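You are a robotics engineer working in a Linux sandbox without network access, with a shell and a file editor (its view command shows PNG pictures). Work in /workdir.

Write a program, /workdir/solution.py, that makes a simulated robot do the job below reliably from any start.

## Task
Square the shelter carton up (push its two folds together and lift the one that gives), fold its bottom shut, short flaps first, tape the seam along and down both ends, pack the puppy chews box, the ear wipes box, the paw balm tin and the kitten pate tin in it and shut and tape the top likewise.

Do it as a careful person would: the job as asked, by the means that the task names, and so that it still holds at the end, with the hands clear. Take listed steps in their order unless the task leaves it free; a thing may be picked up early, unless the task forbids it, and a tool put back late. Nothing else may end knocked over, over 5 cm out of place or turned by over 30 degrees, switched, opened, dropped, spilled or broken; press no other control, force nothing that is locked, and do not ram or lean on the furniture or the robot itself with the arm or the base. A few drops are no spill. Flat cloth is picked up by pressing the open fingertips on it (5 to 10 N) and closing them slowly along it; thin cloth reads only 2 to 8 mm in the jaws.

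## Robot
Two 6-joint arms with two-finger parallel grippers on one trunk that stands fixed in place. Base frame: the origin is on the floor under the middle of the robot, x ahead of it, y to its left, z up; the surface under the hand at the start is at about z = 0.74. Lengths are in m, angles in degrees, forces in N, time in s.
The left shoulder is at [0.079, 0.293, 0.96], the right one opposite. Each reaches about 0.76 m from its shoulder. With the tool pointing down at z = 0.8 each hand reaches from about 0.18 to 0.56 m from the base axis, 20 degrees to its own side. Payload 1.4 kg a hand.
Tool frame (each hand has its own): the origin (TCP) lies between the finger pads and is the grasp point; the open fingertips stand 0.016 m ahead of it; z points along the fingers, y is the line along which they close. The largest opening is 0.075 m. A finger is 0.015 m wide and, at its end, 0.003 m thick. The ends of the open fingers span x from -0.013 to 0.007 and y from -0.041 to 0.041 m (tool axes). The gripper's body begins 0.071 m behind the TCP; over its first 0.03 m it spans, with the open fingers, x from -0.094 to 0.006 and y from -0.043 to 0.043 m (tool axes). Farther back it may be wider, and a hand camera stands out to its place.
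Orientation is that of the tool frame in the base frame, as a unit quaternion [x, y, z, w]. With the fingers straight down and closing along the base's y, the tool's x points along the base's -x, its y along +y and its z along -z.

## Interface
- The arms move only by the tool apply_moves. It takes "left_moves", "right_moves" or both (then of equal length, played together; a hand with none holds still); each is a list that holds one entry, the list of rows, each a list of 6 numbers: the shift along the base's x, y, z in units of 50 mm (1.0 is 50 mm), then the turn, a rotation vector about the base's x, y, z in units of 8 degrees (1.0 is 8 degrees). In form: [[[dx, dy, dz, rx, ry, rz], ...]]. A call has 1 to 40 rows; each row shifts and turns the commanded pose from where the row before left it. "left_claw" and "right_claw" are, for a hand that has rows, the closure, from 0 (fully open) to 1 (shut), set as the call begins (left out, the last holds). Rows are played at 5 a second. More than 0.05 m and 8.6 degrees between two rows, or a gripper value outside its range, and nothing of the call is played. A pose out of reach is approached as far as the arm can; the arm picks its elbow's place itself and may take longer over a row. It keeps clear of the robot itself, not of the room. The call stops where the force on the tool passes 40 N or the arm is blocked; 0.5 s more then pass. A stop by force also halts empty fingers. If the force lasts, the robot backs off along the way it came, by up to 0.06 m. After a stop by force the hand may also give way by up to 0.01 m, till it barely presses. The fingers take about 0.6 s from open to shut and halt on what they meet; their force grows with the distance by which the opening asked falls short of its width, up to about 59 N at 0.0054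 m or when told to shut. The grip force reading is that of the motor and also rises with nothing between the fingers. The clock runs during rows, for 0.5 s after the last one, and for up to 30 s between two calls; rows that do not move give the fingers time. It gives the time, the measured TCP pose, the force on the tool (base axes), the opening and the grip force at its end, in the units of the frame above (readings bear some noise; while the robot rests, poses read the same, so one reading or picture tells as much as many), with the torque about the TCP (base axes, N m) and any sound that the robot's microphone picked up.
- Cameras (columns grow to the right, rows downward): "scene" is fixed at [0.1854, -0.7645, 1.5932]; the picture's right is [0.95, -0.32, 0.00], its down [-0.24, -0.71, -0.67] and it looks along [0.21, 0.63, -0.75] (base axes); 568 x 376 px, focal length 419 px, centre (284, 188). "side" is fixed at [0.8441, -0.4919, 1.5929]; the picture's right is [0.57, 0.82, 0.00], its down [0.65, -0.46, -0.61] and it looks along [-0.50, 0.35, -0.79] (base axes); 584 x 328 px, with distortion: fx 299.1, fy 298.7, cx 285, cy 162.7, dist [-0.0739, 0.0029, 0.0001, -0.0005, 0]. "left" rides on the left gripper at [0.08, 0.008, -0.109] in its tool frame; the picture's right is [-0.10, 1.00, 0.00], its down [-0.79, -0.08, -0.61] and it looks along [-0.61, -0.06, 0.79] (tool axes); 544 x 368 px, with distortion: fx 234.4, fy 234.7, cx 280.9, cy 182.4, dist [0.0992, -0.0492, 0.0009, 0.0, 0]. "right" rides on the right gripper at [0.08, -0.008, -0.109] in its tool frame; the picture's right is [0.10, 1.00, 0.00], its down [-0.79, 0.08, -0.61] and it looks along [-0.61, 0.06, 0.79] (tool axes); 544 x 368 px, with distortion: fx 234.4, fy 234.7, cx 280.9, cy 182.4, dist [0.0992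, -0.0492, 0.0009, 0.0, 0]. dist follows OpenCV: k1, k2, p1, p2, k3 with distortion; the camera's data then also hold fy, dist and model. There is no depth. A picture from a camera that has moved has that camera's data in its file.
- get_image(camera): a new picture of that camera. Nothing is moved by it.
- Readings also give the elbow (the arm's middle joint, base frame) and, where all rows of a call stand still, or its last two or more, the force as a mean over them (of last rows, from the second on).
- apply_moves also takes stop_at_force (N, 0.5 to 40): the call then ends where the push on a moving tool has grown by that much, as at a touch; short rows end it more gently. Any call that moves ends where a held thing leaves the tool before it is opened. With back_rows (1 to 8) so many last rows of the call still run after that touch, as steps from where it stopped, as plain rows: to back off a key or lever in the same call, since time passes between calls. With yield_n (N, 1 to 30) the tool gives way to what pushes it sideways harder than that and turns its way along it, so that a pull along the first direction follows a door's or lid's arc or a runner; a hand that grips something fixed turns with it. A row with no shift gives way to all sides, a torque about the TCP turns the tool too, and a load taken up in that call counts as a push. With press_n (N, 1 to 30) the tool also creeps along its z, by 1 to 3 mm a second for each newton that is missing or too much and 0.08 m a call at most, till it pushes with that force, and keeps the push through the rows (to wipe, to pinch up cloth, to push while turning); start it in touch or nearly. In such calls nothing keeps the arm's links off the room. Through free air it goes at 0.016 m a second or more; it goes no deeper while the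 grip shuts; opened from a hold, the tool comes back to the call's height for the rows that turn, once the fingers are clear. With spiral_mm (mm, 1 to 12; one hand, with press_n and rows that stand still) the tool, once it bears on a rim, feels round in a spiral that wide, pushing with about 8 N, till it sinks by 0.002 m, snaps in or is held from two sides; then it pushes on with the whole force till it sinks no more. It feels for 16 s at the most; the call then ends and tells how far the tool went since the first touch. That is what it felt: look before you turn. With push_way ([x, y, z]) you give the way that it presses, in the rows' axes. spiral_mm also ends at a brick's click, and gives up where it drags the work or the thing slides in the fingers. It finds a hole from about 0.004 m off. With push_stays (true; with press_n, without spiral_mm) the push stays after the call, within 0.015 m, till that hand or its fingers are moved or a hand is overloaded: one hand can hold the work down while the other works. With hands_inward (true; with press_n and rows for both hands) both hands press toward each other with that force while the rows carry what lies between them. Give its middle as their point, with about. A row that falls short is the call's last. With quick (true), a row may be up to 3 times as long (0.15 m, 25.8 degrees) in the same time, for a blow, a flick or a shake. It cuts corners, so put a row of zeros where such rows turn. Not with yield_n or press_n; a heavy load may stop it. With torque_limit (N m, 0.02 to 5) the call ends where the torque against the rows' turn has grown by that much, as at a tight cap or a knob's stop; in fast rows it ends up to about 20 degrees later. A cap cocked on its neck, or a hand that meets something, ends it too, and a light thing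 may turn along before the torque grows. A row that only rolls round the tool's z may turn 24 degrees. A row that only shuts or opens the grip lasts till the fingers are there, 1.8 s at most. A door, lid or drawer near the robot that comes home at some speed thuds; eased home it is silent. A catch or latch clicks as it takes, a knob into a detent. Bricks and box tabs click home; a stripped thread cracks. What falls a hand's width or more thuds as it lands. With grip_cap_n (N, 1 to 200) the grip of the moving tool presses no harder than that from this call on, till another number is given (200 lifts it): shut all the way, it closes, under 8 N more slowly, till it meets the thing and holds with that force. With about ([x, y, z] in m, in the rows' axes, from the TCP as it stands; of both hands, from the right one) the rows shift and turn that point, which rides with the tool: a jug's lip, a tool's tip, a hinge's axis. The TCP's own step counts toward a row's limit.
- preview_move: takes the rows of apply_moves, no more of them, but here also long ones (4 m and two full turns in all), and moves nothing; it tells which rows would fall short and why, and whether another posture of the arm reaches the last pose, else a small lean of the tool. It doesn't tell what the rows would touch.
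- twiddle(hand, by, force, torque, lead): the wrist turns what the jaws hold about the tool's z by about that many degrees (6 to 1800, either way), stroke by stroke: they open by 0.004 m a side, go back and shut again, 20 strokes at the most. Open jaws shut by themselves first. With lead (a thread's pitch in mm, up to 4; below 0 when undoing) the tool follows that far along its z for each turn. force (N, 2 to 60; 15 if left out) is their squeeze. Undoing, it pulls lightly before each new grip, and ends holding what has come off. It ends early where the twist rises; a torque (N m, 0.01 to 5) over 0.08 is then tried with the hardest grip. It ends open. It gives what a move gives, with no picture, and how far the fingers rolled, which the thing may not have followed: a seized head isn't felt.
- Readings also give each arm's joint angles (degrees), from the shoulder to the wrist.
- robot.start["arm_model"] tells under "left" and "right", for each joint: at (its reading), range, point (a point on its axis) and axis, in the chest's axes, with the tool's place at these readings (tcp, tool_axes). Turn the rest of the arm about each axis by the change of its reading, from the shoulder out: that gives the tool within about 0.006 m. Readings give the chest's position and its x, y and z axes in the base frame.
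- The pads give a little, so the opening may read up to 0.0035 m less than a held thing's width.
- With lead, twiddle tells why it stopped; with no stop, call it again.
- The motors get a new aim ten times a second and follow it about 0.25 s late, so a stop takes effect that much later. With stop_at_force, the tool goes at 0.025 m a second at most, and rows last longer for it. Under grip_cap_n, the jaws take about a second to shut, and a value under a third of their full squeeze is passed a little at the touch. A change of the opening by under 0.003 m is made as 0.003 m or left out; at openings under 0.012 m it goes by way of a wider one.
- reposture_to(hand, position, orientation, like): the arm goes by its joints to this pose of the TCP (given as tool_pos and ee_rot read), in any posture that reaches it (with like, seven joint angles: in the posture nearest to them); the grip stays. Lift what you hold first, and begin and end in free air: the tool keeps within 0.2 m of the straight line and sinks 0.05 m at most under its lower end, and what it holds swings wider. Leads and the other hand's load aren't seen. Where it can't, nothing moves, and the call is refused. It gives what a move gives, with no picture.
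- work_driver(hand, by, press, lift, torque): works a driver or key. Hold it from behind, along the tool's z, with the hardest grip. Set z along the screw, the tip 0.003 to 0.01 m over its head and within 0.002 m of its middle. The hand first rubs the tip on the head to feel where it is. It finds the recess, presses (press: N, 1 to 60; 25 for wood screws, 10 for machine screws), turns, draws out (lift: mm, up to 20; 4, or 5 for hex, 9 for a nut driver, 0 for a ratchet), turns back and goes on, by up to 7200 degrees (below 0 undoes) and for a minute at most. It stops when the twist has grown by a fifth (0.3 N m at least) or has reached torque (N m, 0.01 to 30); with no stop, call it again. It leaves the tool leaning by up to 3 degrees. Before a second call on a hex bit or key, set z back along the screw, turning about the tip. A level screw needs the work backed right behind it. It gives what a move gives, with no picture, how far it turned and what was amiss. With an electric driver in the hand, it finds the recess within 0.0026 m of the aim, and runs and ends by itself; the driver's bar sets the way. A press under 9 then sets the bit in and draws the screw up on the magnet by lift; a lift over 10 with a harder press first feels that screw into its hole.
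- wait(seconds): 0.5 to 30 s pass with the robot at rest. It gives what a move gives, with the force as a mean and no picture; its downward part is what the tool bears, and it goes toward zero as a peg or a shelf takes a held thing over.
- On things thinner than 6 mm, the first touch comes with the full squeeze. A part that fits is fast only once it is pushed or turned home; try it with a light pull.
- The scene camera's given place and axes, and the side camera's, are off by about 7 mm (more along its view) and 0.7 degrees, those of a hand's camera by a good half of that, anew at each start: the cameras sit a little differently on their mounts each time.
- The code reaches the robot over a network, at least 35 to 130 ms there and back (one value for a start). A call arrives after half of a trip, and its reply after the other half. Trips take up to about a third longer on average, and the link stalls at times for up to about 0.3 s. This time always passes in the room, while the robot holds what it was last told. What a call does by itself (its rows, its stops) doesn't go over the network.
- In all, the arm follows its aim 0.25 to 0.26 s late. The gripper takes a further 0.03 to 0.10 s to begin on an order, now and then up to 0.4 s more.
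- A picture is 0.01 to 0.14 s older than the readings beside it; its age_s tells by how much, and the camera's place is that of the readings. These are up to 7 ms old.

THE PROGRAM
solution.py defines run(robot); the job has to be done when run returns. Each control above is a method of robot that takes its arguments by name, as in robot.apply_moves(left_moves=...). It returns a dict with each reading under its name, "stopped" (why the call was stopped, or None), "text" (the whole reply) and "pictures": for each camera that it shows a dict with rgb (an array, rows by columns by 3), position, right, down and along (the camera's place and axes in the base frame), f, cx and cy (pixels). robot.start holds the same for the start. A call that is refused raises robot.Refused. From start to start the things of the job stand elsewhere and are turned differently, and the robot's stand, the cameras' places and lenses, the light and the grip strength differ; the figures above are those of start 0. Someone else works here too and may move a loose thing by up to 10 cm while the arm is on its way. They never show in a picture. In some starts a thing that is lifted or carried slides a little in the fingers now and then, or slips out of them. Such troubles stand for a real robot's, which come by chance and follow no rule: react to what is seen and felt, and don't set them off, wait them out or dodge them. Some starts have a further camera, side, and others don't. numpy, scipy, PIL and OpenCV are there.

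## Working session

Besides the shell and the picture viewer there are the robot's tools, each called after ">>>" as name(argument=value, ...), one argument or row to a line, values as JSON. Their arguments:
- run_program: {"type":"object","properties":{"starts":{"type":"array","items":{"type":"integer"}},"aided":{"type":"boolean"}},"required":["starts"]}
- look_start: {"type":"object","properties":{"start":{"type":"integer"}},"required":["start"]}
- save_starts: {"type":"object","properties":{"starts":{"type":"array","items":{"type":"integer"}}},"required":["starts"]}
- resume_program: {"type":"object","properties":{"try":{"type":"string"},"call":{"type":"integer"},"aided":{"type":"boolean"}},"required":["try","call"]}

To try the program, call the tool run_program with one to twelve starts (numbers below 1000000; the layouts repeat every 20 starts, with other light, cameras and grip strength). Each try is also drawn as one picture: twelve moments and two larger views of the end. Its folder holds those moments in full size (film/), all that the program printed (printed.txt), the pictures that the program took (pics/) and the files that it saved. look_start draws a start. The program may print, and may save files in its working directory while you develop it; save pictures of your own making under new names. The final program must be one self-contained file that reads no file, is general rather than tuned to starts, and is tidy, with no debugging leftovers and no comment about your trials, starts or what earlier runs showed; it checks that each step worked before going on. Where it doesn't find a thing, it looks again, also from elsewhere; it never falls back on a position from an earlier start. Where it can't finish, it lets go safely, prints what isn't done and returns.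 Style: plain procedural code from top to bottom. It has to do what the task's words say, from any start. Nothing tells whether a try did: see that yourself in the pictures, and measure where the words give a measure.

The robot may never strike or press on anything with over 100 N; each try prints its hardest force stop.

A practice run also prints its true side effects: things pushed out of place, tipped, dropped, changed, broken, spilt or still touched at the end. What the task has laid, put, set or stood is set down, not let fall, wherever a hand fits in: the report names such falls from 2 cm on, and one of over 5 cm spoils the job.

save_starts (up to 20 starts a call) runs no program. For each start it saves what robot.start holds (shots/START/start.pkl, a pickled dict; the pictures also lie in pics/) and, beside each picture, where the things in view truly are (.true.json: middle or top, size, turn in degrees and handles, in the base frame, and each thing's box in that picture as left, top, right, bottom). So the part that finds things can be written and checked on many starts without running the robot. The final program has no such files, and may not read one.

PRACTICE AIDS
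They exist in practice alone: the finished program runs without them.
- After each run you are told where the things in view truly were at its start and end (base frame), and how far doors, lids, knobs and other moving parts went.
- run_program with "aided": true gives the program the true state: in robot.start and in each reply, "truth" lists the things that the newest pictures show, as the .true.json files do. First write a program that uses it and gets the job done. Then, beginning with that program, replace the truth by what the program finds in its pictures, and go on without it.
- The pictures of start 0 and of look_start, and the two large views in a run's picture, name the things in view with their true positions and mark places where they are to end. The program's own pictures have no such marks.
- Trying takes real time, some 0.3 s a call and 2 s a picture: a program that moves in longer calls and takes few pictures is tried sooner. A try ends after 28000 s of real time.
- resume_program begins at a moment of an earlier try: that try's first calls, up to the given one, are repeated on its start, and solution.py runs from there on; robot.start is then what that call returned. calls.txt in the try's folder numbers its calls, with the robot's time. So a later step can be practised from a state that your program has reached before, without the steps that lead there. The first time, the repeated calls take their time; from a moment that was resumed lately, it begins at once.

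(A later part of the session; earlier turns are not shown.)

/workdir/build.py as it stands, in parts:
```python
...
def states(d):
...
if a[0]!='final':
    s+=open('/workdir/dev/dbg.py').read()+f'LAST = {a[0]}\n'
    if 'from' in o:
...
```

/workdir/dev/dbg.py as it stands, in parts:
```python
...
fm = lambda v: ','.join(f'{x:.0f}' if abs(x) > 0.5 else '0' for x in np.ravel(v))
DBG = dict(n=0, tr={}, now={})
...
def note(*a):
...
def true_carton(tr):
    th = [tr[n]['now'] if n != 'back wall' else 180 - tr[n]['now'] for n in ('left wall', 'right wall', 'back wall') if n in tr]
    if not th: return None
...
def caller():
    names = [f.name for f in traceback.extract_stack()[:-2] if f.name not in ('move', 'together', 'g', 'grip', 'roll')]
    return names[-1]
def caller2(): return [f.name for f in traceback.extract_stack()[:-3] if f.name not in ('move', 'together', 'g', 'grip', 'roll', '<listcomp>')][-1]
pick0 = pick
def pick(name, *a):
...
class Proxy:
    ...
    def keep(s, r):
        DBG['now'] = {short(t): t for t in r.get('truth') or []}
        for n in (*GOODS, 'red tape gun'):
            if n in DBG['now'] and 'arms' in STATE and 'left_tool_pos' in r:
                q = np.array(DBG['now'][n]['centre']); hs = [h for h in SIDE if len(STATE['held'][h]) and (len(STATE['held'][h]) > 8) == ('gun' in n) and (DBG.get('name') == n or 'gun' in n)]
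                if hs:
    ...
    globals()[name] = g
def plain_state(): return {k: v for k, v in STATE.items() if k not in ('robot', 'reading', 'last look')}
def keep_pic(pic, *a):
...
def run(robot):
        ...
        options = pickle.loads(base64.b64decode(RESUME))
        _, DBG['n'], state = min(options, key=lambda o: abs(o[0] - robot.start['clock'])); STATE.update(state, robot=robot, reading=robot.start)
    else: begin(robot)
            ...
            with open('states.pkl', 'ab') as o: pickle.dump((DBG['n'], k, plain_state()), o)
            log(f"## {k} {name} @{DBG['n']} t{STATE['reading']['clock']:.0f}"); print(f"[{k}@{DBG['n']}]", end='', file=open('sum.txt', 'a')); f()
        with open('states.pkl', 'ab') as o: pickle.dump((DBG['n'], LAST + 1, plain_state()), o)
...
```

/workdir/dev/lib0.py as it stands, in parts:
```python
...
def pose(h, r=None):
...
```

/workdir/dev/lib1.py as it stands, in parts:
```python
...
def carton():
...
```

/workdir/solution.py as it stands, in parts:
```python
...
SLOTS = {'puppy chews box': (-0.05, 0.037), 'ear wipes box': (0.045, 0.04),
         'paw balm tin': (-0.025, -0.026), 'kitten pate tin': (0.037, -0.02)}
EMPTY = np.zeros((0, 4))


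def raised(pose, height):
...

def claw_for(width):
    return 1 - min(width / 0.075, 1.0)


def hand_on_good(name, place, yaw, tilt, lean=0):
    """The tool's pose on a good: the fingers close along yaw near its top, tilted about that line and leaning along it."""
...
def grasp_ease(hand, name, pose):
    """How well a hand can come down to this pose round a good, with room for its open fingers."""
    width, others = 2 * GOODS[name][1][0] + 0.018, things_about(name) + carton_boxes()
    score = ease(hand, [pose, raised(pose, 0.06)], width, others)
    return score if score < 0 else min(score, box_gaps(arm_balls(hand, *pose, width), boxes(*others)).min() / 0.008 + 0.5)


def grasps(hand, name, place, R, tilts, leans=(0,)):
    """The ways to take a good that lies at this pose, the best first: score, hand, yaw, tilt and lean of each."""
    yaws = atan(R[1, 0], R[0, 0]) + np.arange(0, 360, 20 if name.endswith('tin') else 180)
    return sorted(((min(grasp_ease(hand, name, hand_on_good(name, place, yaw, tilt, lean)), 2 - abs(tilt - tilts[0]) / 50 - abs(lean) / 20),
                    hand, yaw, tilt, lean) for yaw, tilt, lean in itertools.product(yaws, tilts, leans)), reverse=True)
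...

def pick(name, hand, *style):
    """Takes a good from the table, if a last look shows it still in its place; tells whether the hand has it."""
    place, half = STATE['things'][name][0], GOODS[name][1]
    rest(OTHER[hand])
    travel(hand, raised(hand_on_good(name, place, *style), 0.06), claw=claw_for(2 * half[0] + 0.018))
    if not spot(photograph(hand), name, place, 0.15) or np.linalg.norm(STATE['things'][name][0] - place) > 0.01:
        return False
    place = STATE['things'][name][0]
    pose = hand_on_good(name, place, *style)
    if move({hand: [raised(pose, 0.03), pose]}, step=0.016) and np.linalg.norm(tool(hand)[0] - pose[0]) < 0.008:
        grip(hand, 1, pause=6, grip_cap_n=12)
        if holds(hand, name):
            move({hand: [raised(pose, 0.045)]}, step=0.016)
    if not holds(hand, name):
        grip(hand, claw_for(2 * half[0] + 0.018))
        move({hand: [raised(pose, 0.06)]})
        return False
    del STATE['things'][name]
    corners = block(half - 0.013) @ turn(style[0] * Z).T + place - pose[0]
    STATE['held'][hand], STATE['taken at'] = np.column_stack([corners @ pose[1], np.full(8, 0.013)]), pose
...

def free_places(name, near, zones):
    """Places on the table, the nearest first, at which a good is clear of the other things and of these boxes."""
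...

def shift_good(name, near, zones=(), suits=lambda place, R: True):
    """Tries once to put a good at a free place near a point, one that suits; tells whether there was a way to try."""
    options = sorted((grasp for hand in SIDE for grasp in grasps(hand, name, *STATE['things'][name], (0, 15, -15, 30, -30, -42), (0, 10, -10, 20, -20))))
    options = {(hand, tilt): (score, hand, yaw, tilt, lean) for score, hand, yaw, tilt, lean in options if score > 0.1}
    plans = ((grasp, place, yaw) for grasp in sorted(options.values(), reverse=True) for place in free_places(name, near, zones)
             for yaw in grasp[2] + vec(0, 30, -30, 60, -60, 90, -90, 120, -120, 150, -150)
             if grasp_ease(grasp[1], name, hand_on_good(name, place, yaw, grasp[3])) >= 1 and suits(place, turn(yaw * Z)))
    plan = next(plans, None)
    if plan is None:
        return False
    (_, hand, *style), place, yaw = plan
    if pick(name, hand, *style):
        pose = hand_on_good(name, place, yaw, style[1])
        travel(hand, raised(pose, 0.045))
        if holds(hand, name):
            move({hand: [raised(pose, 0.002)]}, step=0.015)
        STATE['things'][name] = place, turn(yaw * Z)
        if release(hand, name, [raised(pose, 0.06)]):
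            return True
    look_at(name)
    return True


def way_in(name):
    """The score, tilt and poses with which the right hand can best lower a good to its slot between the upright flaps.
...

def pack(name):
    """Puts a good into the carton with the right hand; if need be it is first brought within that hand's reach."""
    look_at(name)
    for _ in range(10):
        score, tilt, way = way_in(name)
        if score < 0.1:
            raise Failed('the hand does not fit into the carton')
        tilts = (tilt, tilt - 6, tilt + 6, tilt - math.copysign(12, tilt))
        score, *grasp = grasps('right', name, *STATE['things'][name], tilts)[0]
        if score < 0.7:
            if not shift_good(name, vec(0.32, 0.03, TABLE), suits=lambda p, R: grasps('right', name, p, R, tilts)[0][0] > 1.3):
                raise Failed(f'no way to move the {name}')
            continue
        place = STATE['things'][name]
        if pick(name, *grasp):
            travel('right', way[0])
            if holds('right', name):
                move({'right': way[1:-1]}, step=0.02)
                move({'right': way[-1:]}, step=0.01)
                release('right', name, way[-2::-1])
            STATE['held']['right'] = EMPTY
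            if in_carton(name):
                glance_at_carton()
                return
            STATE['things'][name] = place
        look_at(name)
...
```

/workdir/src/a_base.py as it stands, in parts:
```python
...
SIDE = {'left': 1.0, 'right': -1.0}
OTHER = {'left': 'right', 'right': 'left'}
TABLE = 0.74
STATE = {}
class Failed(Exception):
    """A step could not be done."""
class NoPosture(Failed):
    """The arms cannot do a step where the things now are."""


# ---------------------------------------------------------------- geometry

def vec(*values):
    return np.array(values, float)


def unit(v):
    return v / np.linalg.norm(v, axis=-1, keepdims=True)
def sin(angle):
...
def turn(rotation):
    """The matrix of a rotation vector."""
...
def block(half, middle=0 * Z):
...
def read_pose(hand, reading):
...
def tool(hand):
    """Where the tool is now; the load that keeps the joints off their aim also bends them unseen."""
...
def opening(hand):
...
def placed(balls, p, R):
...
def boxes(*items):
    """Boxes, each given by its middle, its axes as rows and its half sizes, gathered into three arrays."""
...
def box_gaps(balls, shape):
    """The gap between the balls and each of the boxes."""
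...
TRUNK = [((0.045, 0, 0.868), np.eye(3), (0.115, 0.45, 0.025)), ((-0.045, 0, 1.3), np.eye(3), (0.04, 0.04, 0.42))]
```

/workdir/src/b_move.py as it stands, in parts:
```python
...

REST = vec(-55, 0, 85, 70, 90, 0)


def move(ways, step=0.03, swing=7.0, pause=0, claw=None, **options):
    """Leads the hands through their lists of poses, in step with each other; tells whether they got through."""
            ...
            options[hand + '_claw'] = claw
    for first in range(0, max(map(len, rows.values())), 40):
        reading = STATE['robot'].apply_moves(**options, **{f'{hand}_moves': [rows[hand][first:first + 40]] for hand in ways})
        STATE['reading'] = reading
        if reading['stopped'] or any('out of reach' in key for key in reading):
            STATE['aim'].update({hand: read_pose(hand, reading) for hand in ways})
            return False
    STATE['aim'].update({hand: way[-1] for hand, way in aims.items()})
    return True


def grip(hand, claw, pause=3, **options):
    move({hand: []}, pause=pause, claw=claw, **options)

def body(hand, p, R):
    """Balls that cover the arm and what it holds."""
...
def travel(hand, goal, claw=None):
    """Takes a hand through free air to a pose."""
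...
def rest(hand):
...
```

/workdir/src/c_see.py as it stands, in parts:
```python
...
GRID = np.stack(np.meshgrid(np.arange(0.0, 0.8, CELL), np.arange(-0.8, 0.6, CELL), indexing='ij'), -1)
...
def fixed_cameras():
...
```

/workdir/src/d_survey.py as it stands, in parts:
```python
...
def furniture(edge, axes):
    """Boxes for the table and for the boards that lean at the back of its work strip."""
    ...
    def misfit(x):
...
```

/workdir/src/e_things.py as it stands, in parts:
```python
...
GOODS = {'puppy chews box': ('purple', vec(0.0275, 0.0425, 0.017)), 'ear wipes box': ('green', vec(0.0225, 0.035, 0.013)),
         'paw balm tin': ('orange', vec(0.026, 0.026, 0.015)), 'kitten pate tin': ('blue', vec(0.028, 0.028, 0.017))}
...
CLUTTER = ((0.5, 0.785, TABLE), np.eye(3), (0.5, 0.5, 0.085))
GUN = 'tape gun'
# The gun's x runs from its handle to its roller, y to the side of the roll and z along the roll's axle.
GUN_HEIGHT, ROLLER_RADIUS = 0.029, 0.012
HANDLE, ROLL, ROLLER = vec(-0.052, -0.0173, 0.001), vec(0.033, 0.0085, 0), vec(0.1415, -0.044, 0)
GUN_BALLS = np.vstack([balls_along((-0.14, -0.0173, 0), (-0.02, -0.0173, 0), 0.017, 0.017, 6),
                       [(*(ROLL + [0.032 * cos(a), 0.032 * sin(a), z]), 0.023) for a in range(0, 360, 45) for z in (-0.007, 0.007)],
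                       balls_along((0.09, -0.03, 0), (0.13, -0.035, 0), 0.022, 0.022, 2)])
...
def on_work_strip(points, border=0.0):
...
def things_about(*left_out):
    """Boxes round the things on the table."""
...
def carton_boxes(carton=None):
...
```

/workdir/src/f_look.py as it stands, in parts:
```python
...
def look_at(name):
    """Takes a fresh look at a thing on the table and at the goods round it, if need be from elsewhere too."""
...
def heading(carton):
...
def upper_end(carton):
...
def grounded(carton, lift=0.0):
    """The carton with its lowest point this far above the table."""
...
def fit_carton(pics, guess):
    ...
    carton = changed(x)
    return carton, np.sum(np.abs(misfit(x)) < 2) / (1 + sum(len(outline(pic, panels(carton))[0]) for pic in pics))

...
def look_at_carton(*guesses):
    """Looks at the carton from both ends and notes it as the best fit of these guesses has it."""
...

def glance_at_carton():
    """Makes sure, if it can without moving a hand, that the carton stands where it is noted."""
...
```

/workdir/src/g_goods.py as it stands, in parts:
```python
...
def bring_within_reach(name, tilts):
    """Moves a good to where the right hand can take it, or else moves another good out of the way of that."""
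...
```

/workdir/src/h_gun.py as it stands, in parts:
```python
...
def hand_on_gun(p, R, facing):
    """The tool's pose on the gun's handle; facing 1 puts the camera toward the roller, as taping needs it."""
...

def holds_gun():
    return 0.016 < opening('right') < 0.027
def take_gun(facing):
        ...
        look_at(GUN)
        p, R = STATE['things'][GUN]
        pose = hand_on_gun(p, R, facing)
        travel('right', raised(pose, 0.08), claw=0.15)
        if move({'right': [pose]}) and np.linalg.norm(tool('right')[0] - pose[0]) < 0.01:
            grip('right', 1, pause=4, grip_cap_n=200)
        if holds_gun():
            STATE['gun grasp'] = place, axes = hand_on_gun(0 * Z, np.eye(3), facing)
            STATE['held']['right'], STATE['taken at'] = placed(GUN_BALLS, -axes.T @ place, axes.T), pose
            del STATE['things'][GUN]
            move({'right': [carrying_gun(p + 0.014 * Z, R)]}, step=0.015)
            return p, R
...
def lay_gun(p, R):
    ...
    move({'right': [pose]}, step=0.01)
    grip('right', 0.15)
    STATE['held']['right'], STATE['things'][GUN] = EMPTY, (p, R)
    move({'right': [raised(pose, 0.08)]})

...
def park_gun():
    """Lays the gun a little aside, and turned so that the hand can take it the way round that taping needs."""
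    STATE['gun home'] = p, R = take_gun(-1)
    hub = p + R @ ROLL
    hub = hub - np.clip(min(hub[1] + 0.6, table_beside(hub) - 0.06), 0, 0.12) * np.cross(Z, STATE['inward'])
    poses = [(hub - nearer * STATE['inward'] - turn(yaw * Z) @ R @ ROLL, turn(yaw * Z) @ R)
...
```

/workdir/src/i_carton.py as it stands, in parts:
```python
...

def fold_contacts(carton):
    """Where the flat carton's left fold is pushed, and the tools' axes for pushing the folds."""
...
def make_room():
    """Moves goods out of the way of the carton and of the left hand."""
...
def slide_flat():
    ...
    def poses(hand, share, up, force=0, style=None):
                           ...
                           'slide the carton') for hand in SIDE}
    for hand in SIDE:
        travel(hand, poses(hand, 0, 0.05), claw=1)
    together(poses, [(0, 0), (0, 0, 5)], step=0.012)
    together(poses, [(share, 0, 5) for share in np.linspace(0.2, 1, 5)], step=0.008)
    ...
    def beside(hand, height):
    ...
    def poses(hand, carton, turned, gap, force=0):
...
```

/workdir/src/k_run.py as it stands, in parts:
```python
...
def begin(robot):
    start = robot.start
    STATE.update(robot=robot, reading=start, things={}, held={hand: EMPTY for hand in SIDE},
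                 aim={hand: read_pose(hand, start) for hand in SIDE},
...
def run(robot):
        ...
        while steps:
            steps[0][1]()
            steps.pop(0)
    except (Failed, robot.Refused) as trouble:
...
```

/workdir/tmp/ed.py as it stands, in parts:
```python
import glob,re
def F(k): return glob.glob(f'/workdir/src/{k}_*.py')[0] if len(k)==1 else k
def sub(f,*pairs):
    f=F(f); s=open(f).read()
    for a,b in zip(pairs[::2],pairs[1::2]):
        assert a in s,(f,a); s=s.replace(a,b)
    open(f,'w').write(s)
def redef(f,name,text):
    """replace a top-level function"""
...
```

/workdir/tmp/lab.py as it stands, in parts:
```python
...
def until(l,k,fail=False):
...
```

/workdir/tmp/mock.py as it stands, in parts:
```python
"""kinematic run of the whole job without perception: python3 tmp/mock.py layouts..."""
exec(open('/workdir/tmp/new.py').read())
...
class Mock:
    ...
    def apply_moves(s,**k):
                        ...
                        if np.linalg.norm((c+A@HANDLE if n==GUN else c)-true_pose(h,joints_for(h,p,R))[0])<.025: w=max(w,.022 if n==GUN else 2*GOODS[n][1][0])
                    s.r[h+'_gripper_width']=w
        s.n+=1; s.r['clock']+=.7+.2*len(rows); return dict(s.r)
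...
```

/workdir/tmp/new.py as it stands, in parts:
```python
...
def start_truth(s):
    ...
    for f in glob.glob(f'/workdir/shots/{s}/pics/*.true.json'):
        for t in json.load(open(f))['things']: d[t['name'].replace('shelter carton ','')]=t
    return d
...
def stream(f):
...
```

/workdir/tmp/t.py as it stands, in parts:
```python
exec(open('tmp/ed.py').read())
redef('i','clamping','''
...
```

```bash
cd /workdir; cat > tmp/e1.py <<'E'
exec(open('tmp/ed.py').read())
sub('g','''def claw_for(width):''','''def drawn_back(pose, distance):
    """The pose moved up between the fingers."""
    closing = pose[1][:, 1]
    return pose[0] + distance * unit(Z - closing[2] * closing), pose[1]


def claw_for(width):''',"[pose, raised(pose, 0.06)], width","[pose, drawn_back(pose, 0.05)], width",
"travel(hand, raised(hand_on_good(name, place, *style), 0.06)","travel(hand, drawn_back(hand_on_good(name, place, *style), 0.055)",
"[raised(pose, 0.03), pose]","[drawn_back(pose, 0.03), pose]","move({hand: [raised(pose, 0.045)]}, step=0.016)","move({hand: [drawn_back(pose, 0.045)]}, step=0.016)",
"        move({hand: [raised(pose, 0.06)]})\n        return False","        move({hand: [drawn_back(pose, 0.055)]})\n        return False")
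E
python3 tmp/e1.py; cat >> tmp/lab.py <<'E'
def plan_view(extra=()):
    im=np.full((300,600,3),255,np.uint8); px=lambda P: np.column_stack([(0.45-P[:,1])*500,(0.65-P[:,0])*500]).astype(np.int32)
    for bs,col in (([STATE['room'][0],TRUNK[0],CLUTTER],(200,200,200)),(STATE['room'][2:],(0,0,0)),(carton_boxes(),(0,100,180)),(things_about(),(200,0,0)),(extra,(0,0,255))):
        for m,A,h in bs: cv2.polylines(im,[cv2.convexHull(px(block(np.array(h))@A+m))],True,col,1)
    e=STATE['edge']+.37*STATE['inward']; lf=np.cross(Z,STATE['inward']); cv2.polylines(im,[px(np.array([e-lf,e+lf]))],False,(0,0,0)); return im
E
cat > tmp/t1.py <<'E'
exec(open('tmp/lab.py').read())
ims=[]
for l in (26,28):
    until(l,3); a=plan_view(carton_boxes(STATE['flat place'])); make_room(); ims.append(np.hstack([a,plan_view(carton_boxes(STATE['flat place']))[:,:300]]))
    n='puppy chews box'
    for h in SIDE:
        g=grasps(h,n,*STATE['things'][n],(0,15,-15,30,-30,-42),(0,10,-10,20,-20))[0]; print('  ',h,'%.1f'%g[0],fm(g[2:]))
cv2.imwrite('tmp/o.png',np.vstack(ims))
E
python3 tmp/t1.py
```

```text
   left 0.8 89,30,-10
   right 0.8 89,30,-10
   left 0.4 163,30,-20
   right 0.1 163,0,-20
```

View /workdir/tmp/o.png

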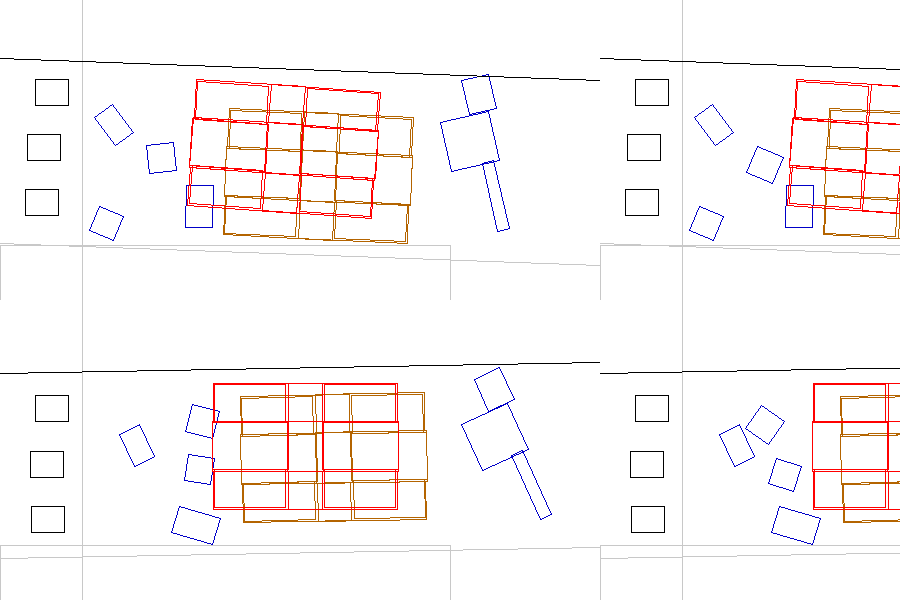

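```bash
cd /workdir; grep -v "^##\|travel" runs/062_start5/log.txt | awk '$1>280' | cut -c1-110 | sed 's/| C.*//' | grep -B3 -A6 "^3[0-9]* release" | sed -n 1,2p >/dev/null; grep -h "left the tool\|slid\|moved" runs/062_start{5,33}/sum.txt | cut -c1-150; python3 - <<'E'
exec(open('tmp/new.py').read())
for r in ('062_5','062_33'):
    T=trace(r)
    for n,e in T.items():
        s=e['r'].get('stopped')
        if s:
            print(r,n,s)
            for k in range(n-2,n+3):
                if k in T: 
                    x=T[k]['r']; print('   ',k,'%.1f'%x['clock'],[f"{h[0]} w{x[h+'_gripper_width']*1000:.0f} g{x[h+'_grip_force']}" for h in SIDE if h+'_moves' in T[k]['k']],[(t['name'].split()[1],fm(np.array(t['centre'])*1000)) for t in x['truth'] if t['name'] in GOODS and t['centre'][2]>.768])
E
```

```text
[1@43][2@53][3@53][4@53][5@89][6@100][7@109][8@118][9@129]   *170 lay_gun tape slid 12,5,-14
[11@236][12@247]   *259 release chews slid -4,1,13
   *295 release wipes slid 1,2,15
[14@300]   !317 travel stopped: stopped in row 1 (right hand): the held thing left the tool;  stopped in row 1 (right hand): the held thing left the t
   *318 travel balm slid -13,9,24
   *319 travel balm slid -150,129,151
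[15@325]   *335 shift_good pate slid 5,1,-19
[1@43][2@53][3@53][4@53][5@87][6@98][7@107][8@116][9@127]   *156 lay_tape tape slid -3,11,0
   *165 travel tape slid 5,-9,4
[10@175][11@186][12@197]   *210 release chews slid -8,0,12
[13@215]   !224 travel stopped: stopped in row 8 (left hand): the held thing left the tool; t stopped in row 8 (left hand): the held thing left the to
   *225 travel wipes slid 23,7,15
   *226 travel wipes slid -24,-10,-15
   *240 release wipes slid 4,3,15
[14@245]   *258 release balm slid 7,-5,17
[15@263]   *285 release pate slid 6,5,15
062_5 317 stopped in row 1 (right hand): the held thing left the tool; the commanded pose is now the measured one
    315 703.4 ['r w51 g11.3'] []
    316 704.7 ['r w46 g0.1'] []
    317 705.5 ['r w34 g0.2'] []
    318 706.2 ['r w22 g0.0'] []
    319 709.2 ['r w0 g26.2'] []
062_33 224 stopped in row 8 (left hand): the held thing left the tool; the commanded pose is now the measured one
    222 501.6 ['l w44 g10.6'] []
    223 502.8 ['l w44 g10.7'] [('wipes', '433,219,797')]
    224 505.4 ['l w34 g0.1'] []
    225 506.2 ['l w22 g0.1'] []
    226 507.0 ['l w10 g0.1'] []
```

```bash
cd /workdir; python3 - <<'E'
exec(open('tmp/new.py').read())
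for d in sorted(glob.glob('runs/*/trace.pkl')):
    s=int(d.split('start')[1].split('/')[0])
    try: T=list(stream(d))
    except Exception: continue
    if not T or 'r' not in T[0] or T[0]['r'].get('clock',99)>10: continue
    P={n:np.array(t['centre']) for n,t in start_truth(s%20).items() if n in (*GOODS,'red tape gun','left wall')}; o=''
    for e in T[:45]:
        for t in e['r'].get('truth') or []:
            n=t['name'].replace('shelter carton ','')
            if n in P and e['r']['clock']<75 and np.linalg.norm(P[n]-t['centre'])>.015 and (n in GOODS or e['r']['clock']<20): o+=f" {n} t{e['r']['clock']:.0f} {fm((t['centre']-P[n])*1000)};"; del P[n]
    if o or '062' in d: print(d[5:-10],o)
E
```

```text
009_start13  left wall t12 0,-27,0;
013_start13  left wall t9 1,24,0;
015_start13  left wall t16 1,8,23;
024_start13  left wall t7 15,1,0;
025_start13  left wall t6 7,19,0;
026_start13  left wall t13 8,-27,0;
029_start33  left wall t18 -1,79,75;
030_start13  left wall t15 1,5,15;
062_start0 
062_start2 
062_start3 
062_start33 
062_start4 
062_start5 
062_start6 
062_start9 
```

```bash
cd /workdir; cat > tmp/t1.py <<'E'
exec(open('tmp/new.py').read())
def one(r):
    out=[]
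    for n in sorted(int(f.split('/')[-1][1:4]) for f in glob.glob(rundir(r)+'/s*_scene.pkl'))[2:]:
        p=shot(r,n); nx=[e for e in stream(rundir(r)+'/states.pkl') if e[0]>n+1]
        if not nx: continue
        c=nx[0][2]['carton']; row=[]
        for d in (0,.03,.08):
            g=dict(c,middle=c['middle']+d*turn(n*47*Z)@X); f,s=fit_carton([p],g); row+=[s,np.linalg.norm(f['middle']-g['middle'])*1000,abs(heading(f)-heading(g))]
        out.append(row)
    return out
from multiprocessing import Pool
A=np.vstack(Pool(2).map(one,['062_0','062_3','062_33','062_5','062_2'])); print(len(A)); print(np.percentile(A,[0,3,10,50,90,97,100],axis=0).round(2))
for k in (0,3,6): print(((A[:,k]<.45)|(A[:,k+1]>12)|(A[:,k+2]>5)).mean())
E
OMP_NUM_THREADS=1 python3 tmp/t1.py
```

```text
83
[[ 0.66  0.04  0.01  0.67 24.62  0.01  0.05  0.9   0.01]
 [ 0.7   0.23  0.03  0.72 26.85  0.03  0.07 13.15  0.03]
 [ 0.81  0.52  0.08  0.81 28.47  0.08  0.14 23.6   0.06]
 [ 0.9   1.07  0.36  0.89 29.92  0.37  0.85 79.24  0.38]
 [ 0.96  2.3   0.79  0.96 31.02  0.8   0.95 80.8   2.05]
 [ 0.98  4.04  1.17  0.98 31.77  1.13  0.98 81.69  3.48]
 [ 0.99  5.51  1.31  0.99 33.53  1.35  0.99 83.14  4.84]]
0.0
1.0
1.0
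```

```bash
cd /workdir; cat > tmp/e1.py <<'E'
exec(open('tmp/ed.py').read())
sub('a','''    """The arms cannot do a step where the things now are."""
''','''    """The arms cannot do a step where the things now are."""


class Slipped(Failed):
    """A thing has slipped out of the fingers."""


class Displaced(Failed):
    """The carton is no longer where it was seen."""
''')
sub('b','''    for first in range(0, max(map(len, rows.values())), 40):
        reading = STATE['robot'].apply_moves(**options, **{f'{hand}_moves': [rows[hand][first:first + 40]] for hand in ways})
        STATE['reading'] = reading
        if reading['stopped'] or any('out of reach' in key for key in reading):
            STATE['aim'].update({hand: read_pose(hand, reading) for hand in ways})
            return False
    STATE['aim'].update({hand: way[-1] for hand, way in aims.items()})
    return True
''','''    through = all(play({hand: rows[hand][first:first + 40] for hand in ways}, options)
                  for first in range(0, max(map(len, rows.values())), 40))
    STATE['aim'].update({hand: aims[hand][-1] if through else read_pose(hand, STATE['reading']) for hand in ways})
    load = STATE['load']
    if load and not holds(load['hand'], load['width']):
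        raise Slipped(f"the {load['name']} slips out of the fingers")
    return through
''','''def move(ways,''','''def play(rows, options):
    """Makes one call to the robot; tells whether all rows were played in full."""
    reading = STATE['reading'] = STATE['robot'].apply_moves(**options, **{f'{hand}_moves': [rows[hand]] for hand in rows})
    return not reading['stopped'] and not any('out of reach' in key for key in reading)


def holds(hand, width):
    return opening(hand) > width - 0.007 and STATE['reading'][hand + '_grip_force'] > 3


def move(ways,''','''def body(hand, p, R):''','''def take_up(hand, name, width, balls):
    """Notes that a hand has gripped a thing, which these balls cover."""
    p, R = tool(hand)
    STATE['held'][hand] = placed(balls, -R.T @ p, R.T)
    STATE['load'] = dict(hand=hand, name=name, width=width, origin=(p, R))
    del STATE['things'][name]


def release(spare):
    """Opens the fingers by this much on what they hold."""
    load, STATE['load'] = STATE['load'], None
    STATE['held'][load['hand']] = EMPTY
    grip(load['hand'], claw_for(load['width'] + spare))


def body(hand, p, R):''','''def grip(hand, claw''','''def claw_for(width):
    return 1 - min(width / 0.075, 1.0)


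def grip(hand, claw''',"REST = vec(-55, 0, 85, 70, 90, 0)\n","REST = vec(-55, 0, 85, 70, 90, 0)\nEMPTY = np.zeros((0, 4))\n")
sub('g',"EMPTY = np.zeros((0, 4))\n","",'''def claw_for(width):
    return 1 - min(width / 0.075, 1.0)


''','')
redef('g','holds','''def good_balls(name, place, yaw):
    half = GOODS[name][1]
    corners = np.column_stack([block(half - 0.013) * (0.7 if name.endswith('tin') else 1), np.full(8, 0.013)])
    return placed(np.vstack([corners, corners * [1, 0, 1, 1]]), place, turn(yaw * Z))
''')
redef('g','pick','''def pick(name, hand, *style):
    """Takes a good from the table, if a last look shows it still in its place; tells whether the hand has it."""
    place, width = STATE['things'][name][0], 2 * GOODS[name][1][0]
    rest(OTHER[hand])
    travel(hand, drawn_back(hand_on_good(name, place, *style), 0.055), claw=claw_for(width + 0.018))
    if not spot(photograph(hand), name, place, 0.15) or np.linalg.norm(STATE['things'][name][0] - place) > 0.016:
        return False
    place = (place + STATE['things'][name][0]) / 2
    pose = hand_on_good(name, place, *style)
    if move({hand: [drawn_back(pose, 0.03), pose]}, step=0.016) and np.linalg.norm(tool(hand)[0] - pose[0]) < 0.008:
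        grip(hand, 1, pause=6, grip_cap_n=12)
        if holds(hand, width) and opening(hand) < width + 0.005:
            take_up(hand, name, width, good_balls(name, place, style[0]))
            move({hand: [drawn_back(pose, 0.045)]}, step=0.016)
            return True
    grip(hand, claw_for(width + 0.018))
    move({hand: [drawn_back(pose, 0.055)]})
    return False
''')
redef('g','release','@@\n'); sub('g','@@\n\n\n','')
redef('g','free_places','''def free_places(name, near, yaws, zones):
    """Places on the table, the nearest first, each with a yaw at which a good is clear of the other things and of the zones."""
    cells = GRID[::4, ::4][on_work_strip(GRID[::4, ::4], 0.035)]
    shape = boxes(*things_about(name), *carton_boxes(), *STATE['room'][1:], CLUTTER, *zones)
    for cell in sorted(cells[np.linalg.norm(cells - near[:2], axis=1) < 0.35], key=lambda cell: np.linalg.norm(cell - near[:2])):
        place = vec(*cell, TABLE + GOODS[name][1][2])
        yield from ((place, yaw) for yaw in yaws if box_gaps(good_balls(name, place, yaw), shape).min() > 0.015)
''')
redef('g','shift_good','''def shift_good(name, near, zones=(), suits=lambda place, R: True):
    """Tries once to put a good at a free place near a point, one that suits; tells whether there was a way to try."""
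    options = sorted(grasp for hand in SIDE for grasp in grasps(hand, name, *STATE['things'][name], TILTS, LEANS))
    options = {(hand, tilt): (score, hand, yaw, tilt, lean) for score, hand, yaw, tilt, lean in options if score > 0.05}
    plans = ((grasp, place, yaw) for grasp in sorted(options.values(), reverse=True)
             for place, yaw in free_places(name, near, grasp[2] + vec(*sorted(range(-150, 181, 30), key=abs)), zones)
             if grasp_ease(grasp[1], name, hand_on_good(name, place, yaw, grasp[3])) >= 0.9 and suits(place, turn(yaw * Z)))
    plan = next(plans, None)
    if plan is None:
        return False
    (_, hand, *style), place, yaw = plan
    if not pick(name, hand, *style):
        look_at(name)
        return True
    pose = hand_on_good(name, place, yaw, style[1])
    travel(hand, raised(pose, 0.045))
    move({hand: [raised(pose, 0.002)]}, step=0.015)
    release(0.01)
    STATE['things'][name] = place, turn(yaw * Z)
    move({hand: [raised(pose, 0.06)]})
    return True
''')
sub('g',"'paw balm tin': (-0.025, -0.026), 'kitten pate tin': (0.037, -0.02)}\n","'paw balm tin': (-0.031, -0.026), 'kitten pate tin': (0.03, -0.02)}\nTILTS, LEANS = (0, 10, -10, 20, -20, 30, -30, -42), (0, 10, -10, 20, -20, 28, -28)\n","- abs(lean) / 20)","- abs(lean) / 25)")
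redef('g','pack','''def pack(name):
    """Puts a good into the carton with the right hand; if need be it is first brought within that hand's reach."""
    if name not in STATE['things']:
        return
    look_at(name)
    for _ in range(12):
        score, tilt, way = way_in(name)
        if score < 0.1:
            raise NoPosture('the hand does not fit into the carton')
        tilts = (tilt, tilt - 6, tilt + 6, tilt - math.copysign(12, tilt))
        score, *grasp = grasps('right', name, *STATE['things'][name], tilts)[0]
        if score < 0.7:
            bring_within_reach(name, tilts)
            continue
        check_carton(0.007)
        if pick(name, *grasp):
            travel('right', way[0])
            move({'right': way[1:-1]}, step=0.02)
            move({'right': way[-1:]}, step=0.01)
            release(0.008)
            move({'right': way[-2::-1]})
            return
        look_at(name)
    raise Failed(f'the {name} could not be packed')
''')
redef('f','glance_at_carton','''def check_carton(tolerance=0.01):
    """Makes sure by the fixed camera that the carton still stands where it is noted."""
    noted = STATE['carton']
    seen, share = fit_carton(photograph('scene'), noted)
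    if share < 0.45 or max(np.linalg.norm(seen['middle'] - noted['middle']), 0.14 * abs(sin(heading(seen) - heading(noted)))) > tolerance:
        raise Displaced('the carton does not stay where it is seen')
''')
sub('f',"return carton, np.sum(np.abs(misfit(x)) < 2) / (1 + sum(","return carton, (4 + np.sum(np.abs(misfit(x)) < 2)) / (8 + sum(")
sub('i','''def fold_contacts(carton):''','''def approach(poses, *step):
    """Takes both hands, shut, through free air to their poses for a step on the carton."""
    for hand in SIDE:
        travel(hand, poses(hand, *step), claw=1)
    check_carton()


def fold_contacts(carton):''','''    for hand in SIDE:
        travel(hand, poses(hand, 0, 0.05), claw=1)
''','''    approach(poses, 0, 0.05)
''','''    for hand in SIDE:
        travel(hand, beside(hand, 0.06), claw=1)
''','''    approach(beside, 0.06)
''','''    for hand in SIDE:
        travel(hand, poses(hand, grounded(start, 0.01), 0, 0.025), claw=1)
''','''    approach(poses, grounded(start, 0.01), 0, 0.025)
''','''    for hand in SIDE:
        travel(hand, poses(hand, 0, 0, 0.03), claw=1)
''','''    approach(poses, 0, 0, 0.03)
''','''    for hand in SIDE:
        travel(hand, poses(hand, *push[0]), claw=1)
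''','''    approach(poses, *push[0])
''')
E
python3 tmp/e1.py; cat tmp/tp.py; python3 tmp/tp.py 062_3 138 180 | cut -c1-150
```

```text
"""roller log of a run: tp.py RUN first last"""
exec(open('/workdir/tmp/new.py').read())
r=sys.argv[1]; T=trace(r); S={e[0]:e[2] for e in stream(rundir(r)+'/states.pkl')}
for n in range(int(sys.argv[2]),int(sys.argv[3])+1):
    if n not in S or n not in T or 'right_moves' not in T[n]['k']: continue
    STATE.clear(); STATE.update(S[n],reading=T[n]['r']); p,R=gun_in_hand(); u,v=seam_axes(STATE['carton']); B=np.array([u,v,Z])
    t=[t for t in T[n]['r'].get('truth') or [] if 'gun' in t['name']]; F=-(np.array(T[n]['r']['right_contact_force'])+3.6*Z)
    o=f"{n} rol {fm(B@(p+R@ROLLER-seam_point(STATE['carton'],0,0,0))*1000)} lean {atan(R[:,0]@u,-R[2,0]):.0f} F {fm(B@F)} {T[n]['r'].get('heard') or ''}"
    if t: o+=f" | gun err {fm(R.T@(np.array(t[0]['centre'])-p)*1000)}"
    print(o)
139 rol 325,-129,-89 lean 12 F 2,1,-3  | gun err 56,-14,-161
141 rol 242,-459,-218 lean -20 F -1,0,-3  | gun err -22,-41,-91
142 rol 243,-459,-296 lean -20 F 0,-1,-4  | gun err -81,-42,-40
143 rol 244,-460,-297 lean -19 F 0,-1,-5  | gun err -81,-42,-39
144 rol 424,-195,-139 lean 89 F -1,0,1  | gun err -2,9,-3
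145 rol 424,-194,-80 lean 89 F -2,0,1  | gun err -3,9,-3
151 rol 164,1,-43 lean -5 F -2,-1,0  | gun err -1,-5,-4
152 rol 131,1,-53 lean -4 F -2,-1,0  | gun err -2,-4,-2
153 rol 132,2,-51 lean -4 F -6,-1,1 rip | gun err -2,-5,-1
154 rol 131,1,-6 lean -4 F -6,0,0 rip | gun err -1,-5,-1
155 rol 128,0,-4 lean -5 F -1,-1,-1 rip | gun err -2,-4,-2
156 rol 125,0,11 lean -5 F 0,0,2  | gun err -2,-4,-2
157 rol 101,-1,12 lean -5 F -1,0,-1  | gun err -3,-4,-3
158 rol 101,-6,7 lean -5 F -1,0,-4  | gun err -3,-5,-3
159 rol 2,-3,9 lean 5 F -1,0,-6 rip, rip, rip | gun err -3,-5,-2
163 rol -69,1,12 lean 34 F 0,0,-6 rip, rip, rip | gun err -4,-4,-3
166 rol -114,1,8 lean 41 F -1,0,0 rip | gun err -5,-5,-4
167 rol -112,3,11 lean 43 F -1,1,1  | gun err -4,-4,-4
168 rol -126,5,11 lean 48 F 0,-1,1  | gun err -5,-6,-5
169 rol -121,0,1 lean 55 F 1,0,0  | gun err -5,-6,-4
170 rol -74,-25,35 lean 66 F 2,-1,0 snap | gun err -7,-6,-4
171 rol -57,-37,18 lean 72 F -1,1,-4  | gun err -9,-6,-4
172 rol -79,-28,16 lean 70 F -1,0,-7  | gun err -7,-5,-5
175 rol -102,-3,98 lean 22 F 0,1,2  | gun err -4,-7,-3
176 rol 420,-196,-78 lean 88 F 1,0,0  | gun err -1,6,-3
177 rol 421,-197,-134 lean 88 F 1,-1,0  | gun err -1,6,-2
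178 rol 420,-198,-150 lean 87 F 0,0,-2  | gun err -1,5,-2
179 rol 420,-195,-145 lean 91 F -1,1,-3  | gun err -3,1,-8
180 rol 421,-195,-65 lean 91 F 0,0,-3  | gun err -4,-2,-87
```

```bash
cd /workdir; cut -c1-110 runs/062_start3/sum.txt | sed -n 2,22p; python3 - <<'E'
exec(open('tmp/new.py').read())
T=trace('062_3'); print([f'{k}: {v}' for k,v in T[169]['r'].items() if 'reach' in k])
E
for a in "062_5 142 163" "062_0 370 392"; do echo $a; python3 tmp/tp.py $a | sed 's/gun err//; s/rip, /r/g; s/lean /L/' | cut -c1-90; done
```

```text
[1@43]   45 spot gun 0.76 err 1,-9 a1
[2@53][3@53][4@63][5@98][6@109][7@118][8@127][9@138]   *151 travel tape slid 2,15,0
   !168 lay_tape right hand out of reach, approached as far as the arm can: row 7 (row 
   *176 travel tape slid -2,-14,0
   185 bare 4
   *204 travel tape slid 1,15,0
   *229 travel tape slid -1,-15,1
   238 bare 4
   !250 hold_flaps stopped: stopped in row 1 (left hand): the force on the tool passed it stops so far: 1, the
   *251 travel tape slid 2,14,0
   !251 travel stops so far: 1, the hardest at 41 N
   !252 lay_tape stops so far: 1, the hardest at 41 N
   !253 lay_tape heard: rip stops so far: 1, the hardest at 41 N
   !254 lay_tape heard: rip stops so far: 1, the hardest at 41 N
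   !255 lay_tape stops so far: 1, the hardest at 41 N
   !256 lay_tape stops so far: 1, the hardest at 41 N
   !257 lay_tape stops so far: 1, the hardest at 41 N
   !258 lay_tape heard: rip stops so far: 1, the hardest at 41 N
   !259 lay_tape heard: snap, rip, rip stops so far: 1, the hardest at 41 N
   !260 lay_tape stops so far: 1, the hardest at 41 N
   !261 lay_tape stops so far: 1, the hardest at 41 N
[]
062_5 142 163
142 rol 162,-5,-42 L-5 F -2,0,-1  |  -6,0,-20
143 rol 129,-6,-54 L-5 F -3,0,0  |  -6,1,-18
144 rol 130,-5,-54 L-4 F -7,0,0  |  -7,0,-18
145 rol 128,-8,-9 L-5 F -6,1,0  |  -7,0,-17
146 rol 126,-7,-5 L-5 F -1,0,0  |  -6,2,-18
147 rol 123,-6,10 L-5 F 1,0,1  |  -7,1,-18
148 rol 100,-8,10 L-6 F -1,-1,0  |  -7,1,-18
149 rol 101,-13,4 L-5 F 0,0,-6 rip |  -7,0,-17
150 rol 1,-12,5 L5 F -1,-1,-5 rrrip |  -7,1,-17
154 rol -68,-8,9 L35 F -1,0,-6  |  -5,0,-19
157 rol -101,-9,11 L43 F -3,1,-4  |  -5,0,-19
158 rol -94,-14,18 L45 F -6,2,1  |  -4,0,-19
159 rol -87,-27,33 L51 F -21,6,1  |  0,-2,-18
160 rol -125,-3,-10 L54 F 0,1,-1 snap, rip |  -2,-1,-18
161 rol -120,-7,-9 L55 F 6,0,0 rip |  -5,-1,-17
162 rol -121,-6,-50 L55 F 5,0,0 rip |  -4,0,-18
163 rol -138,-3,-53 L54 F -1,-1,-1  |  -2,-1,-19
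062_0 370 392
370 rol 130,1,-54 L-4 F -2,-1,0  |  3,3,4
371 rol 132,1,-55 L-4 F -6,-1,1 rsnap, rip |  2,1,5
372 rol 131,-1,-12 L-4 F -8,0,1 snap, rrip |  3,1,5
373 rol 130,-1,-10 L-5 F -1,0,0  |  2,2,4
374 rol 125,-1,6 L-5 F 0,0,1  |  3,2,4
375 rol 103,3,11 L-5 F -1,0,-2  |  2,2,5
376 rol 104,3,9 L-5 F 0,1,-12 rip |  1,0,5
377 rol 14,7,12 L7 F -2,0,-9 rrrip |  2,1,7
381 rol -61,5,14 L36 F -1,0,-7 rrrrip |  4,1,7
384 rol -91,-3,14 L45 F -2,-1,-9 rip |  4,0,7
385 rol -97,1,15 L46 F 0,1,-1 rip |  4,-1,7
386 rol -127,2,4 L49 F -1,0,1  |  4,-1,7
387 rol -131,4,-20 L53 F 0,0,0  |  5,-1,7
388 rol -126,2,-18 L53 F 6,0,0 rip |  3,-1,8
389 rol -126,5,-61 L53 F 6,1,0 rsnap, rip |  3,-1,8
390 rol -142,3,-64 L53 F -1,0,1  |  5,-1,6
```

```bash
cd /workdir; cat > tmp/e1.py <<'E'
exec(open('tmp/ed.py').read())
redef('h','holds_gun','@@\n'); sub('h','@@\n\n\n','')
sub('h','''        if holds_gun():
            STATE['gun grasp'] = place, axes = hand_on_gun(0 * Z, np.eye(3), facing)
            STATE['held']['right'], STATE['taken at'] = placed(GUN_BALLS, -axes.T @ place, axes.T), pose
            del STATE['things'][GUN]
''','''        if holds('right', HANDLE_WIDTH) and opening('right') < HANDLE_WIDTH + 0.005:
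            STATE['gun grasp'] = hand_on_gun(0 * Z, np.eye(3), facing)
            take_up('right', GUN, HANDLE_WIDTH, placed(GUN_BALLS, p, R))
''','''    grip('right', 0.15)
    STATE['held']['right'], STATE['things'][GUN] = EMPTY, (p, R)
''','''    release(0.04)
    STATE['things'][GUN] = p, R
''',"    STATE['gun home'] = p, R = take_gun(-1)\n","    take_gun(-1)\n    p, R = STATE['gun home']\n",
"        p, R = STATE['things'][GUN]\n        pose = hand_on_gun","        p, R = STATE['things'][GUN]\n        STATE.setdefault('gun home', (p, R))\n        pose = hand_on_gun")
sub('e',"GUN_HEIGHT, ROLLER_RADIUS = 0.029, 0.012","GUN_HEIGHT, HANDLE_WIDTH, ROLLER_RADIUS = 0.029, 0.022, 0.012")
sub('k',"things={}, held=","things={}, load=None, held=")
redef('k','let_go','''def recover_load():
    """Finds what has slipped out of a hand; a good that has landed in the carton stays there."""
    hand, name = STATE['load']['hand'], STATE['load']['name']
    below = vec(*tool(hand)[0][:2], TABLE + 0.02)
    release(0.008)
    move({each: [drawn_back(tool(each), np.clip(TABLE + 0.21 - tool(each)[0][2], 0, 0.16 if each == hand else 0.06))] for each in SIDE})
    STATE['things'][name] = below, np.eye(3)
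    distance = np.linalg.norm((below - STATE['carton']['middle'])[:2])
    if distance < 0.25:
        look_at_carton()
    if distance < 0.13 and name in GOODS and upper_end(STATE['carton']) == 'top' and in_carton(name):
        del STATE['things'][name]
    else:
        look_at(name)


def attempt(step):
    """Does a step, and takes it up again if something slips or is moved meanwhile."""
    for _ in range(5):
        try:
            return step()
        except Slipped:
            recover_load()
        except Displaced:
            look_at_carton()
    return step()


def let_go(hand):
    """Puts back what a hand holds and takes it out of the way."""
    if len(STATE['held'][hand]):
        with contextlib.suppress(Slipped):
            travel(hand, raised(STATE['load']['origin'], 0.06))
            move({hand: [STATE['load']['origin']]}, step=0.015)
        release(0.02)
    move({hand: [raised(tool(hand), 0.04)]})
    rest(hand)
''')
sub('k',"            steps[0][1]()\n","            attempt(steps[0][1])\n")
sub('dev/dbg.py',"file=open('sum.txt', 'a')); f()","file=open('sum.txt', 'a')); attempt(f)","STATE.update(state, robot=robot, reading=robot.start)",
"STATE.update(state, robot=robot, reading=robot.start); STATE.setdefault('load', dict(hand='right', name=GUN, width=0.022, origin=state['taken at']) if len(state['held']['right']) > 8 else None); STATE['room'][:2] = furniture(STATE['edge'], STATE['room'][0][1])",
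"hs = [h for h in SIDE if len(STATE['held'][h]) and (len(STATE['held'][h]) > 8) == ('gun' in n) and (DBG.get('name') == n or 'gun' in n)]","hs = [STATE['load']['hand']] if STATE.get('load') and n.endswith(STATE['load']['name']) else []",
"('move', 'together', 'g', 'grip', 'roll')]","('move', 'together', 'g', 'grip', 'roll', 'play', '<genexpr>')]","'roll', '<listcomp>')]","'roll', '<listcomp>', 'play', '<genexpr>')]",
"def plain_state():","recover0 = recover_load\ndef recover_load(): note(f\"   {DBG['n']} SLIPPED {STATE['load']['name']}\"); recover0()\ncheck0 = check_carton\ndef check_carton(*a):\n    try: check0(*a); DBG.pop('share', 0)\n    except Displaced: note(f\"   {DBG['n']} DISPLACED {DBG.pop('share', 0):.2f}\"); raise\ndef plain_state():")
sub('tmp/mock.py',"s.r[h+'_gripper_width']=w","s.r[h+'_gripper_width']=w; s.r[h+'_grip_force']=10")
E
python3 tmp/e1.py; cat > dev/x_gun.py <<'E'
def EXTRA():
    photograph('right', 'left', *fixed_cameras()); note(DBG['tr'].get('red tape gun'))
E
python3 build.py 0 dev/x_gun.py from=062_5,062_3 call=142,151; cat tmp/dry.py | head -30; python3 tmp/dry.py 062_5 142 | tail -3
```

```text
resume 062_start5 call 142
resume 062_start3 call 151
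"""kinematic dry run of a resume build: dry.py RUN CALL"""
import sys,os
run_,n_=sys.argv[1],int(sys.argv[2]); __name__='lab'
exec(open('/workdir/tmp/new.py').read()); tr_=trace(run_); st_=dict(tr_[max(k for k in tr_ if k<=n_)]['r'])
exec(open('/workdir/solution.py').read())
src_=open('/workdir/tmp/mock.py').read(); exec(src_[src_.index('class Mock'):src_.index('def survey')])
os.makedirs('/tmp/dry',exist_ok=True); os.chdir('/tmp/dry'); os.system('rm -f *')
run(Mock(st_)); os.system('tail -%s sum.txt'%(sys.argv[3] if len(sys.argv)>3 else 1))
END @142 t303
```

>>> resume_program(
  try="062_start5",
  call=142,
  aided=true,
)

```text
start 5: the program ran to its end; ended at 304 s after 4 calls; force stops 0; side effects: shelter carton back bottom is still touched; shelter carton front bottom is still touched; shelter gun is still touched; picture: runs/066_start5/film.png
truly, at the start (base frame, m): shelter carton middle [0.391, -0.176, 0.742], turned -95.0 degrees; puppy chews box middle [0.329, 0.032, 0.757], turned 178.0 degrees; shelter carton inside top [0.347, -0.172, 0.818], turned -95.0 degrees; ear wipes box middle [0.45, 0.142, 0.753], turned -89.0 degrees; paw balm tin middle [0.562, 0.003, 0.755], turned 87.0 degrees; kitten pate tin middle [0.532, 0.102, 0.757], turned 172.0 degrees; keeper cap middle [0.372, 0.438, 0.749], turned -102.0 degrees; treat tube middle [0.337, 0.3, 0.781], turned -92.0 degrees; shelter carton left wall middle [0.394, -0.141, 0.748], turned to 2.0 degrees (shut 90.0, open 0.0); shelter carton back wall middle [0.378, -0.326, 0.751], turned to 178.0 degrees (shut 90.0, open 0.0); shelter carton front bottom flap middle [0.303, -0.169, 0.742], turned to 0.0 degrees (shut 90.0, open 0.0); shelter carton left bottom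 flap middle [0.31, -0.134, 0.748], turned to 0.0 degrees (shut 90.0, open 0.0); shelter carton front top flap middle [0.48, -0.184, 0.742], turned to 0.0 degrees (shut 90.0, open 0.0); shelter carton left top flap middle [0.479, -0.149, 0.748], turned to 0.0 degrees (shut 90.0, open 0.0); shelter carton back bottom flap middle [0.29, -0.318, 0.751], turned to 0.0 degrees (shut 90.0, open 0.0); shelter carton back top flap middle [0.467, -0.333, 0.751], turned to 0.0 degrees (shut 90.0, open 0.0)
truly, at the end (base frame, m): shelter carton middle [0.351, -0.219, 0.866], turned -52.0 degrees; puppy chews box middle [0.329, 0.032, 0.757], turned 178.0 degrees; shelter carton inside top [0.412, -0.171, 0.911], turned -52.0 degrees; ear wipes box middle [0.45, 0.142, 0.753], turned -89.0 degrees; paw balm tin middle [0.562, 0.003, 0.755], turned 87.0 degrees; kitten pate tin middle [0.532, 0.102, 0.757], turned 172.0 degrees; shelter carton left bottom flap middle [0.366, -0.114, 0.913], turned to 90.1 degrees (shut 90.0, open 0.0); shelter carton left wall middle [0.343, -0.084, 0.866], turned to 89.5 degrees (shut 90.0, open 0.0); red tape gun middle [0.559, -0.336, 1.021], turned 97.0 degrees; shelter carton front bottom flap middle [0.381, -0.195, 0.917], turned to 90.3 degrees (shut 90.0, open 0.0); shelter carton back bottom flap middle [0.443, -0.148, 0.917], turned to 90.3 degrees (shut 90.0, open 0.0); shelter carton back wall middle [0.473, -0.125, 0.866], turned to 90.5 degrees (shut 90.0, open 0.0); shelter carton left top flap middle [0.343, -0.084, 0.782], turned to 0.0 degrees (shut 90.0, open 0.0); shelter carton right bottom flap middle [0.458, -0.229, 0.913], turned to 90.1 degrees (shut 90.0, open 0.0); shelter carton front top flap middle [0.351, -0.218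, 0.778], turned to 0.3 degrees (shut 90.0, open 0.0); shelter carton back top flap middle [0.472, -0.125, 0.778], turned to 1.2 degrees (shut 90.0, open 0.0)
truly, parts that move: shelter carton left wall turns from 90 (shut) to 0 (open) degrees: 2 at the start, 2 to 135 on the way, 89.5 at the end; shelter carton back wall turns from 90 (shut) to 0 (open) degrees: 178 at the start, 45 to 178 on the way, 90.5 at the end; shelter carton front bottom flap turns from 90 (shut) to 0 (open) degrees: 0 at the start, 0 to 90.3 on the way, 90.3 at the end; shelter carton left bottom flap turns from 90 (shut) to 0 (open) degrees: 0 at the start, 0 to 154.3 on the way, 90.1 at the end; shelter carton front top flap turns from 90 (shut) to 0 (open) degrees: 0 at the start, -0.6 to 1.3 on the way, 0.3 at the end; shelter carton left top flap turns from 90 (shut) to 0 (open) degrees: 0 at the start, 0 to 0 on the way, 0 at the end; shelter carton back bottom flap turns from 90 (shut) to 0 (open) degrees: 0 at the start, 0 to 90.3 on the way, 90.3 at the end; shelter carton back top flap turns from 90 (shut) to 0 (open) degrees: 0 at the start, 0 to 2 on the way, 1.2 at the end
```

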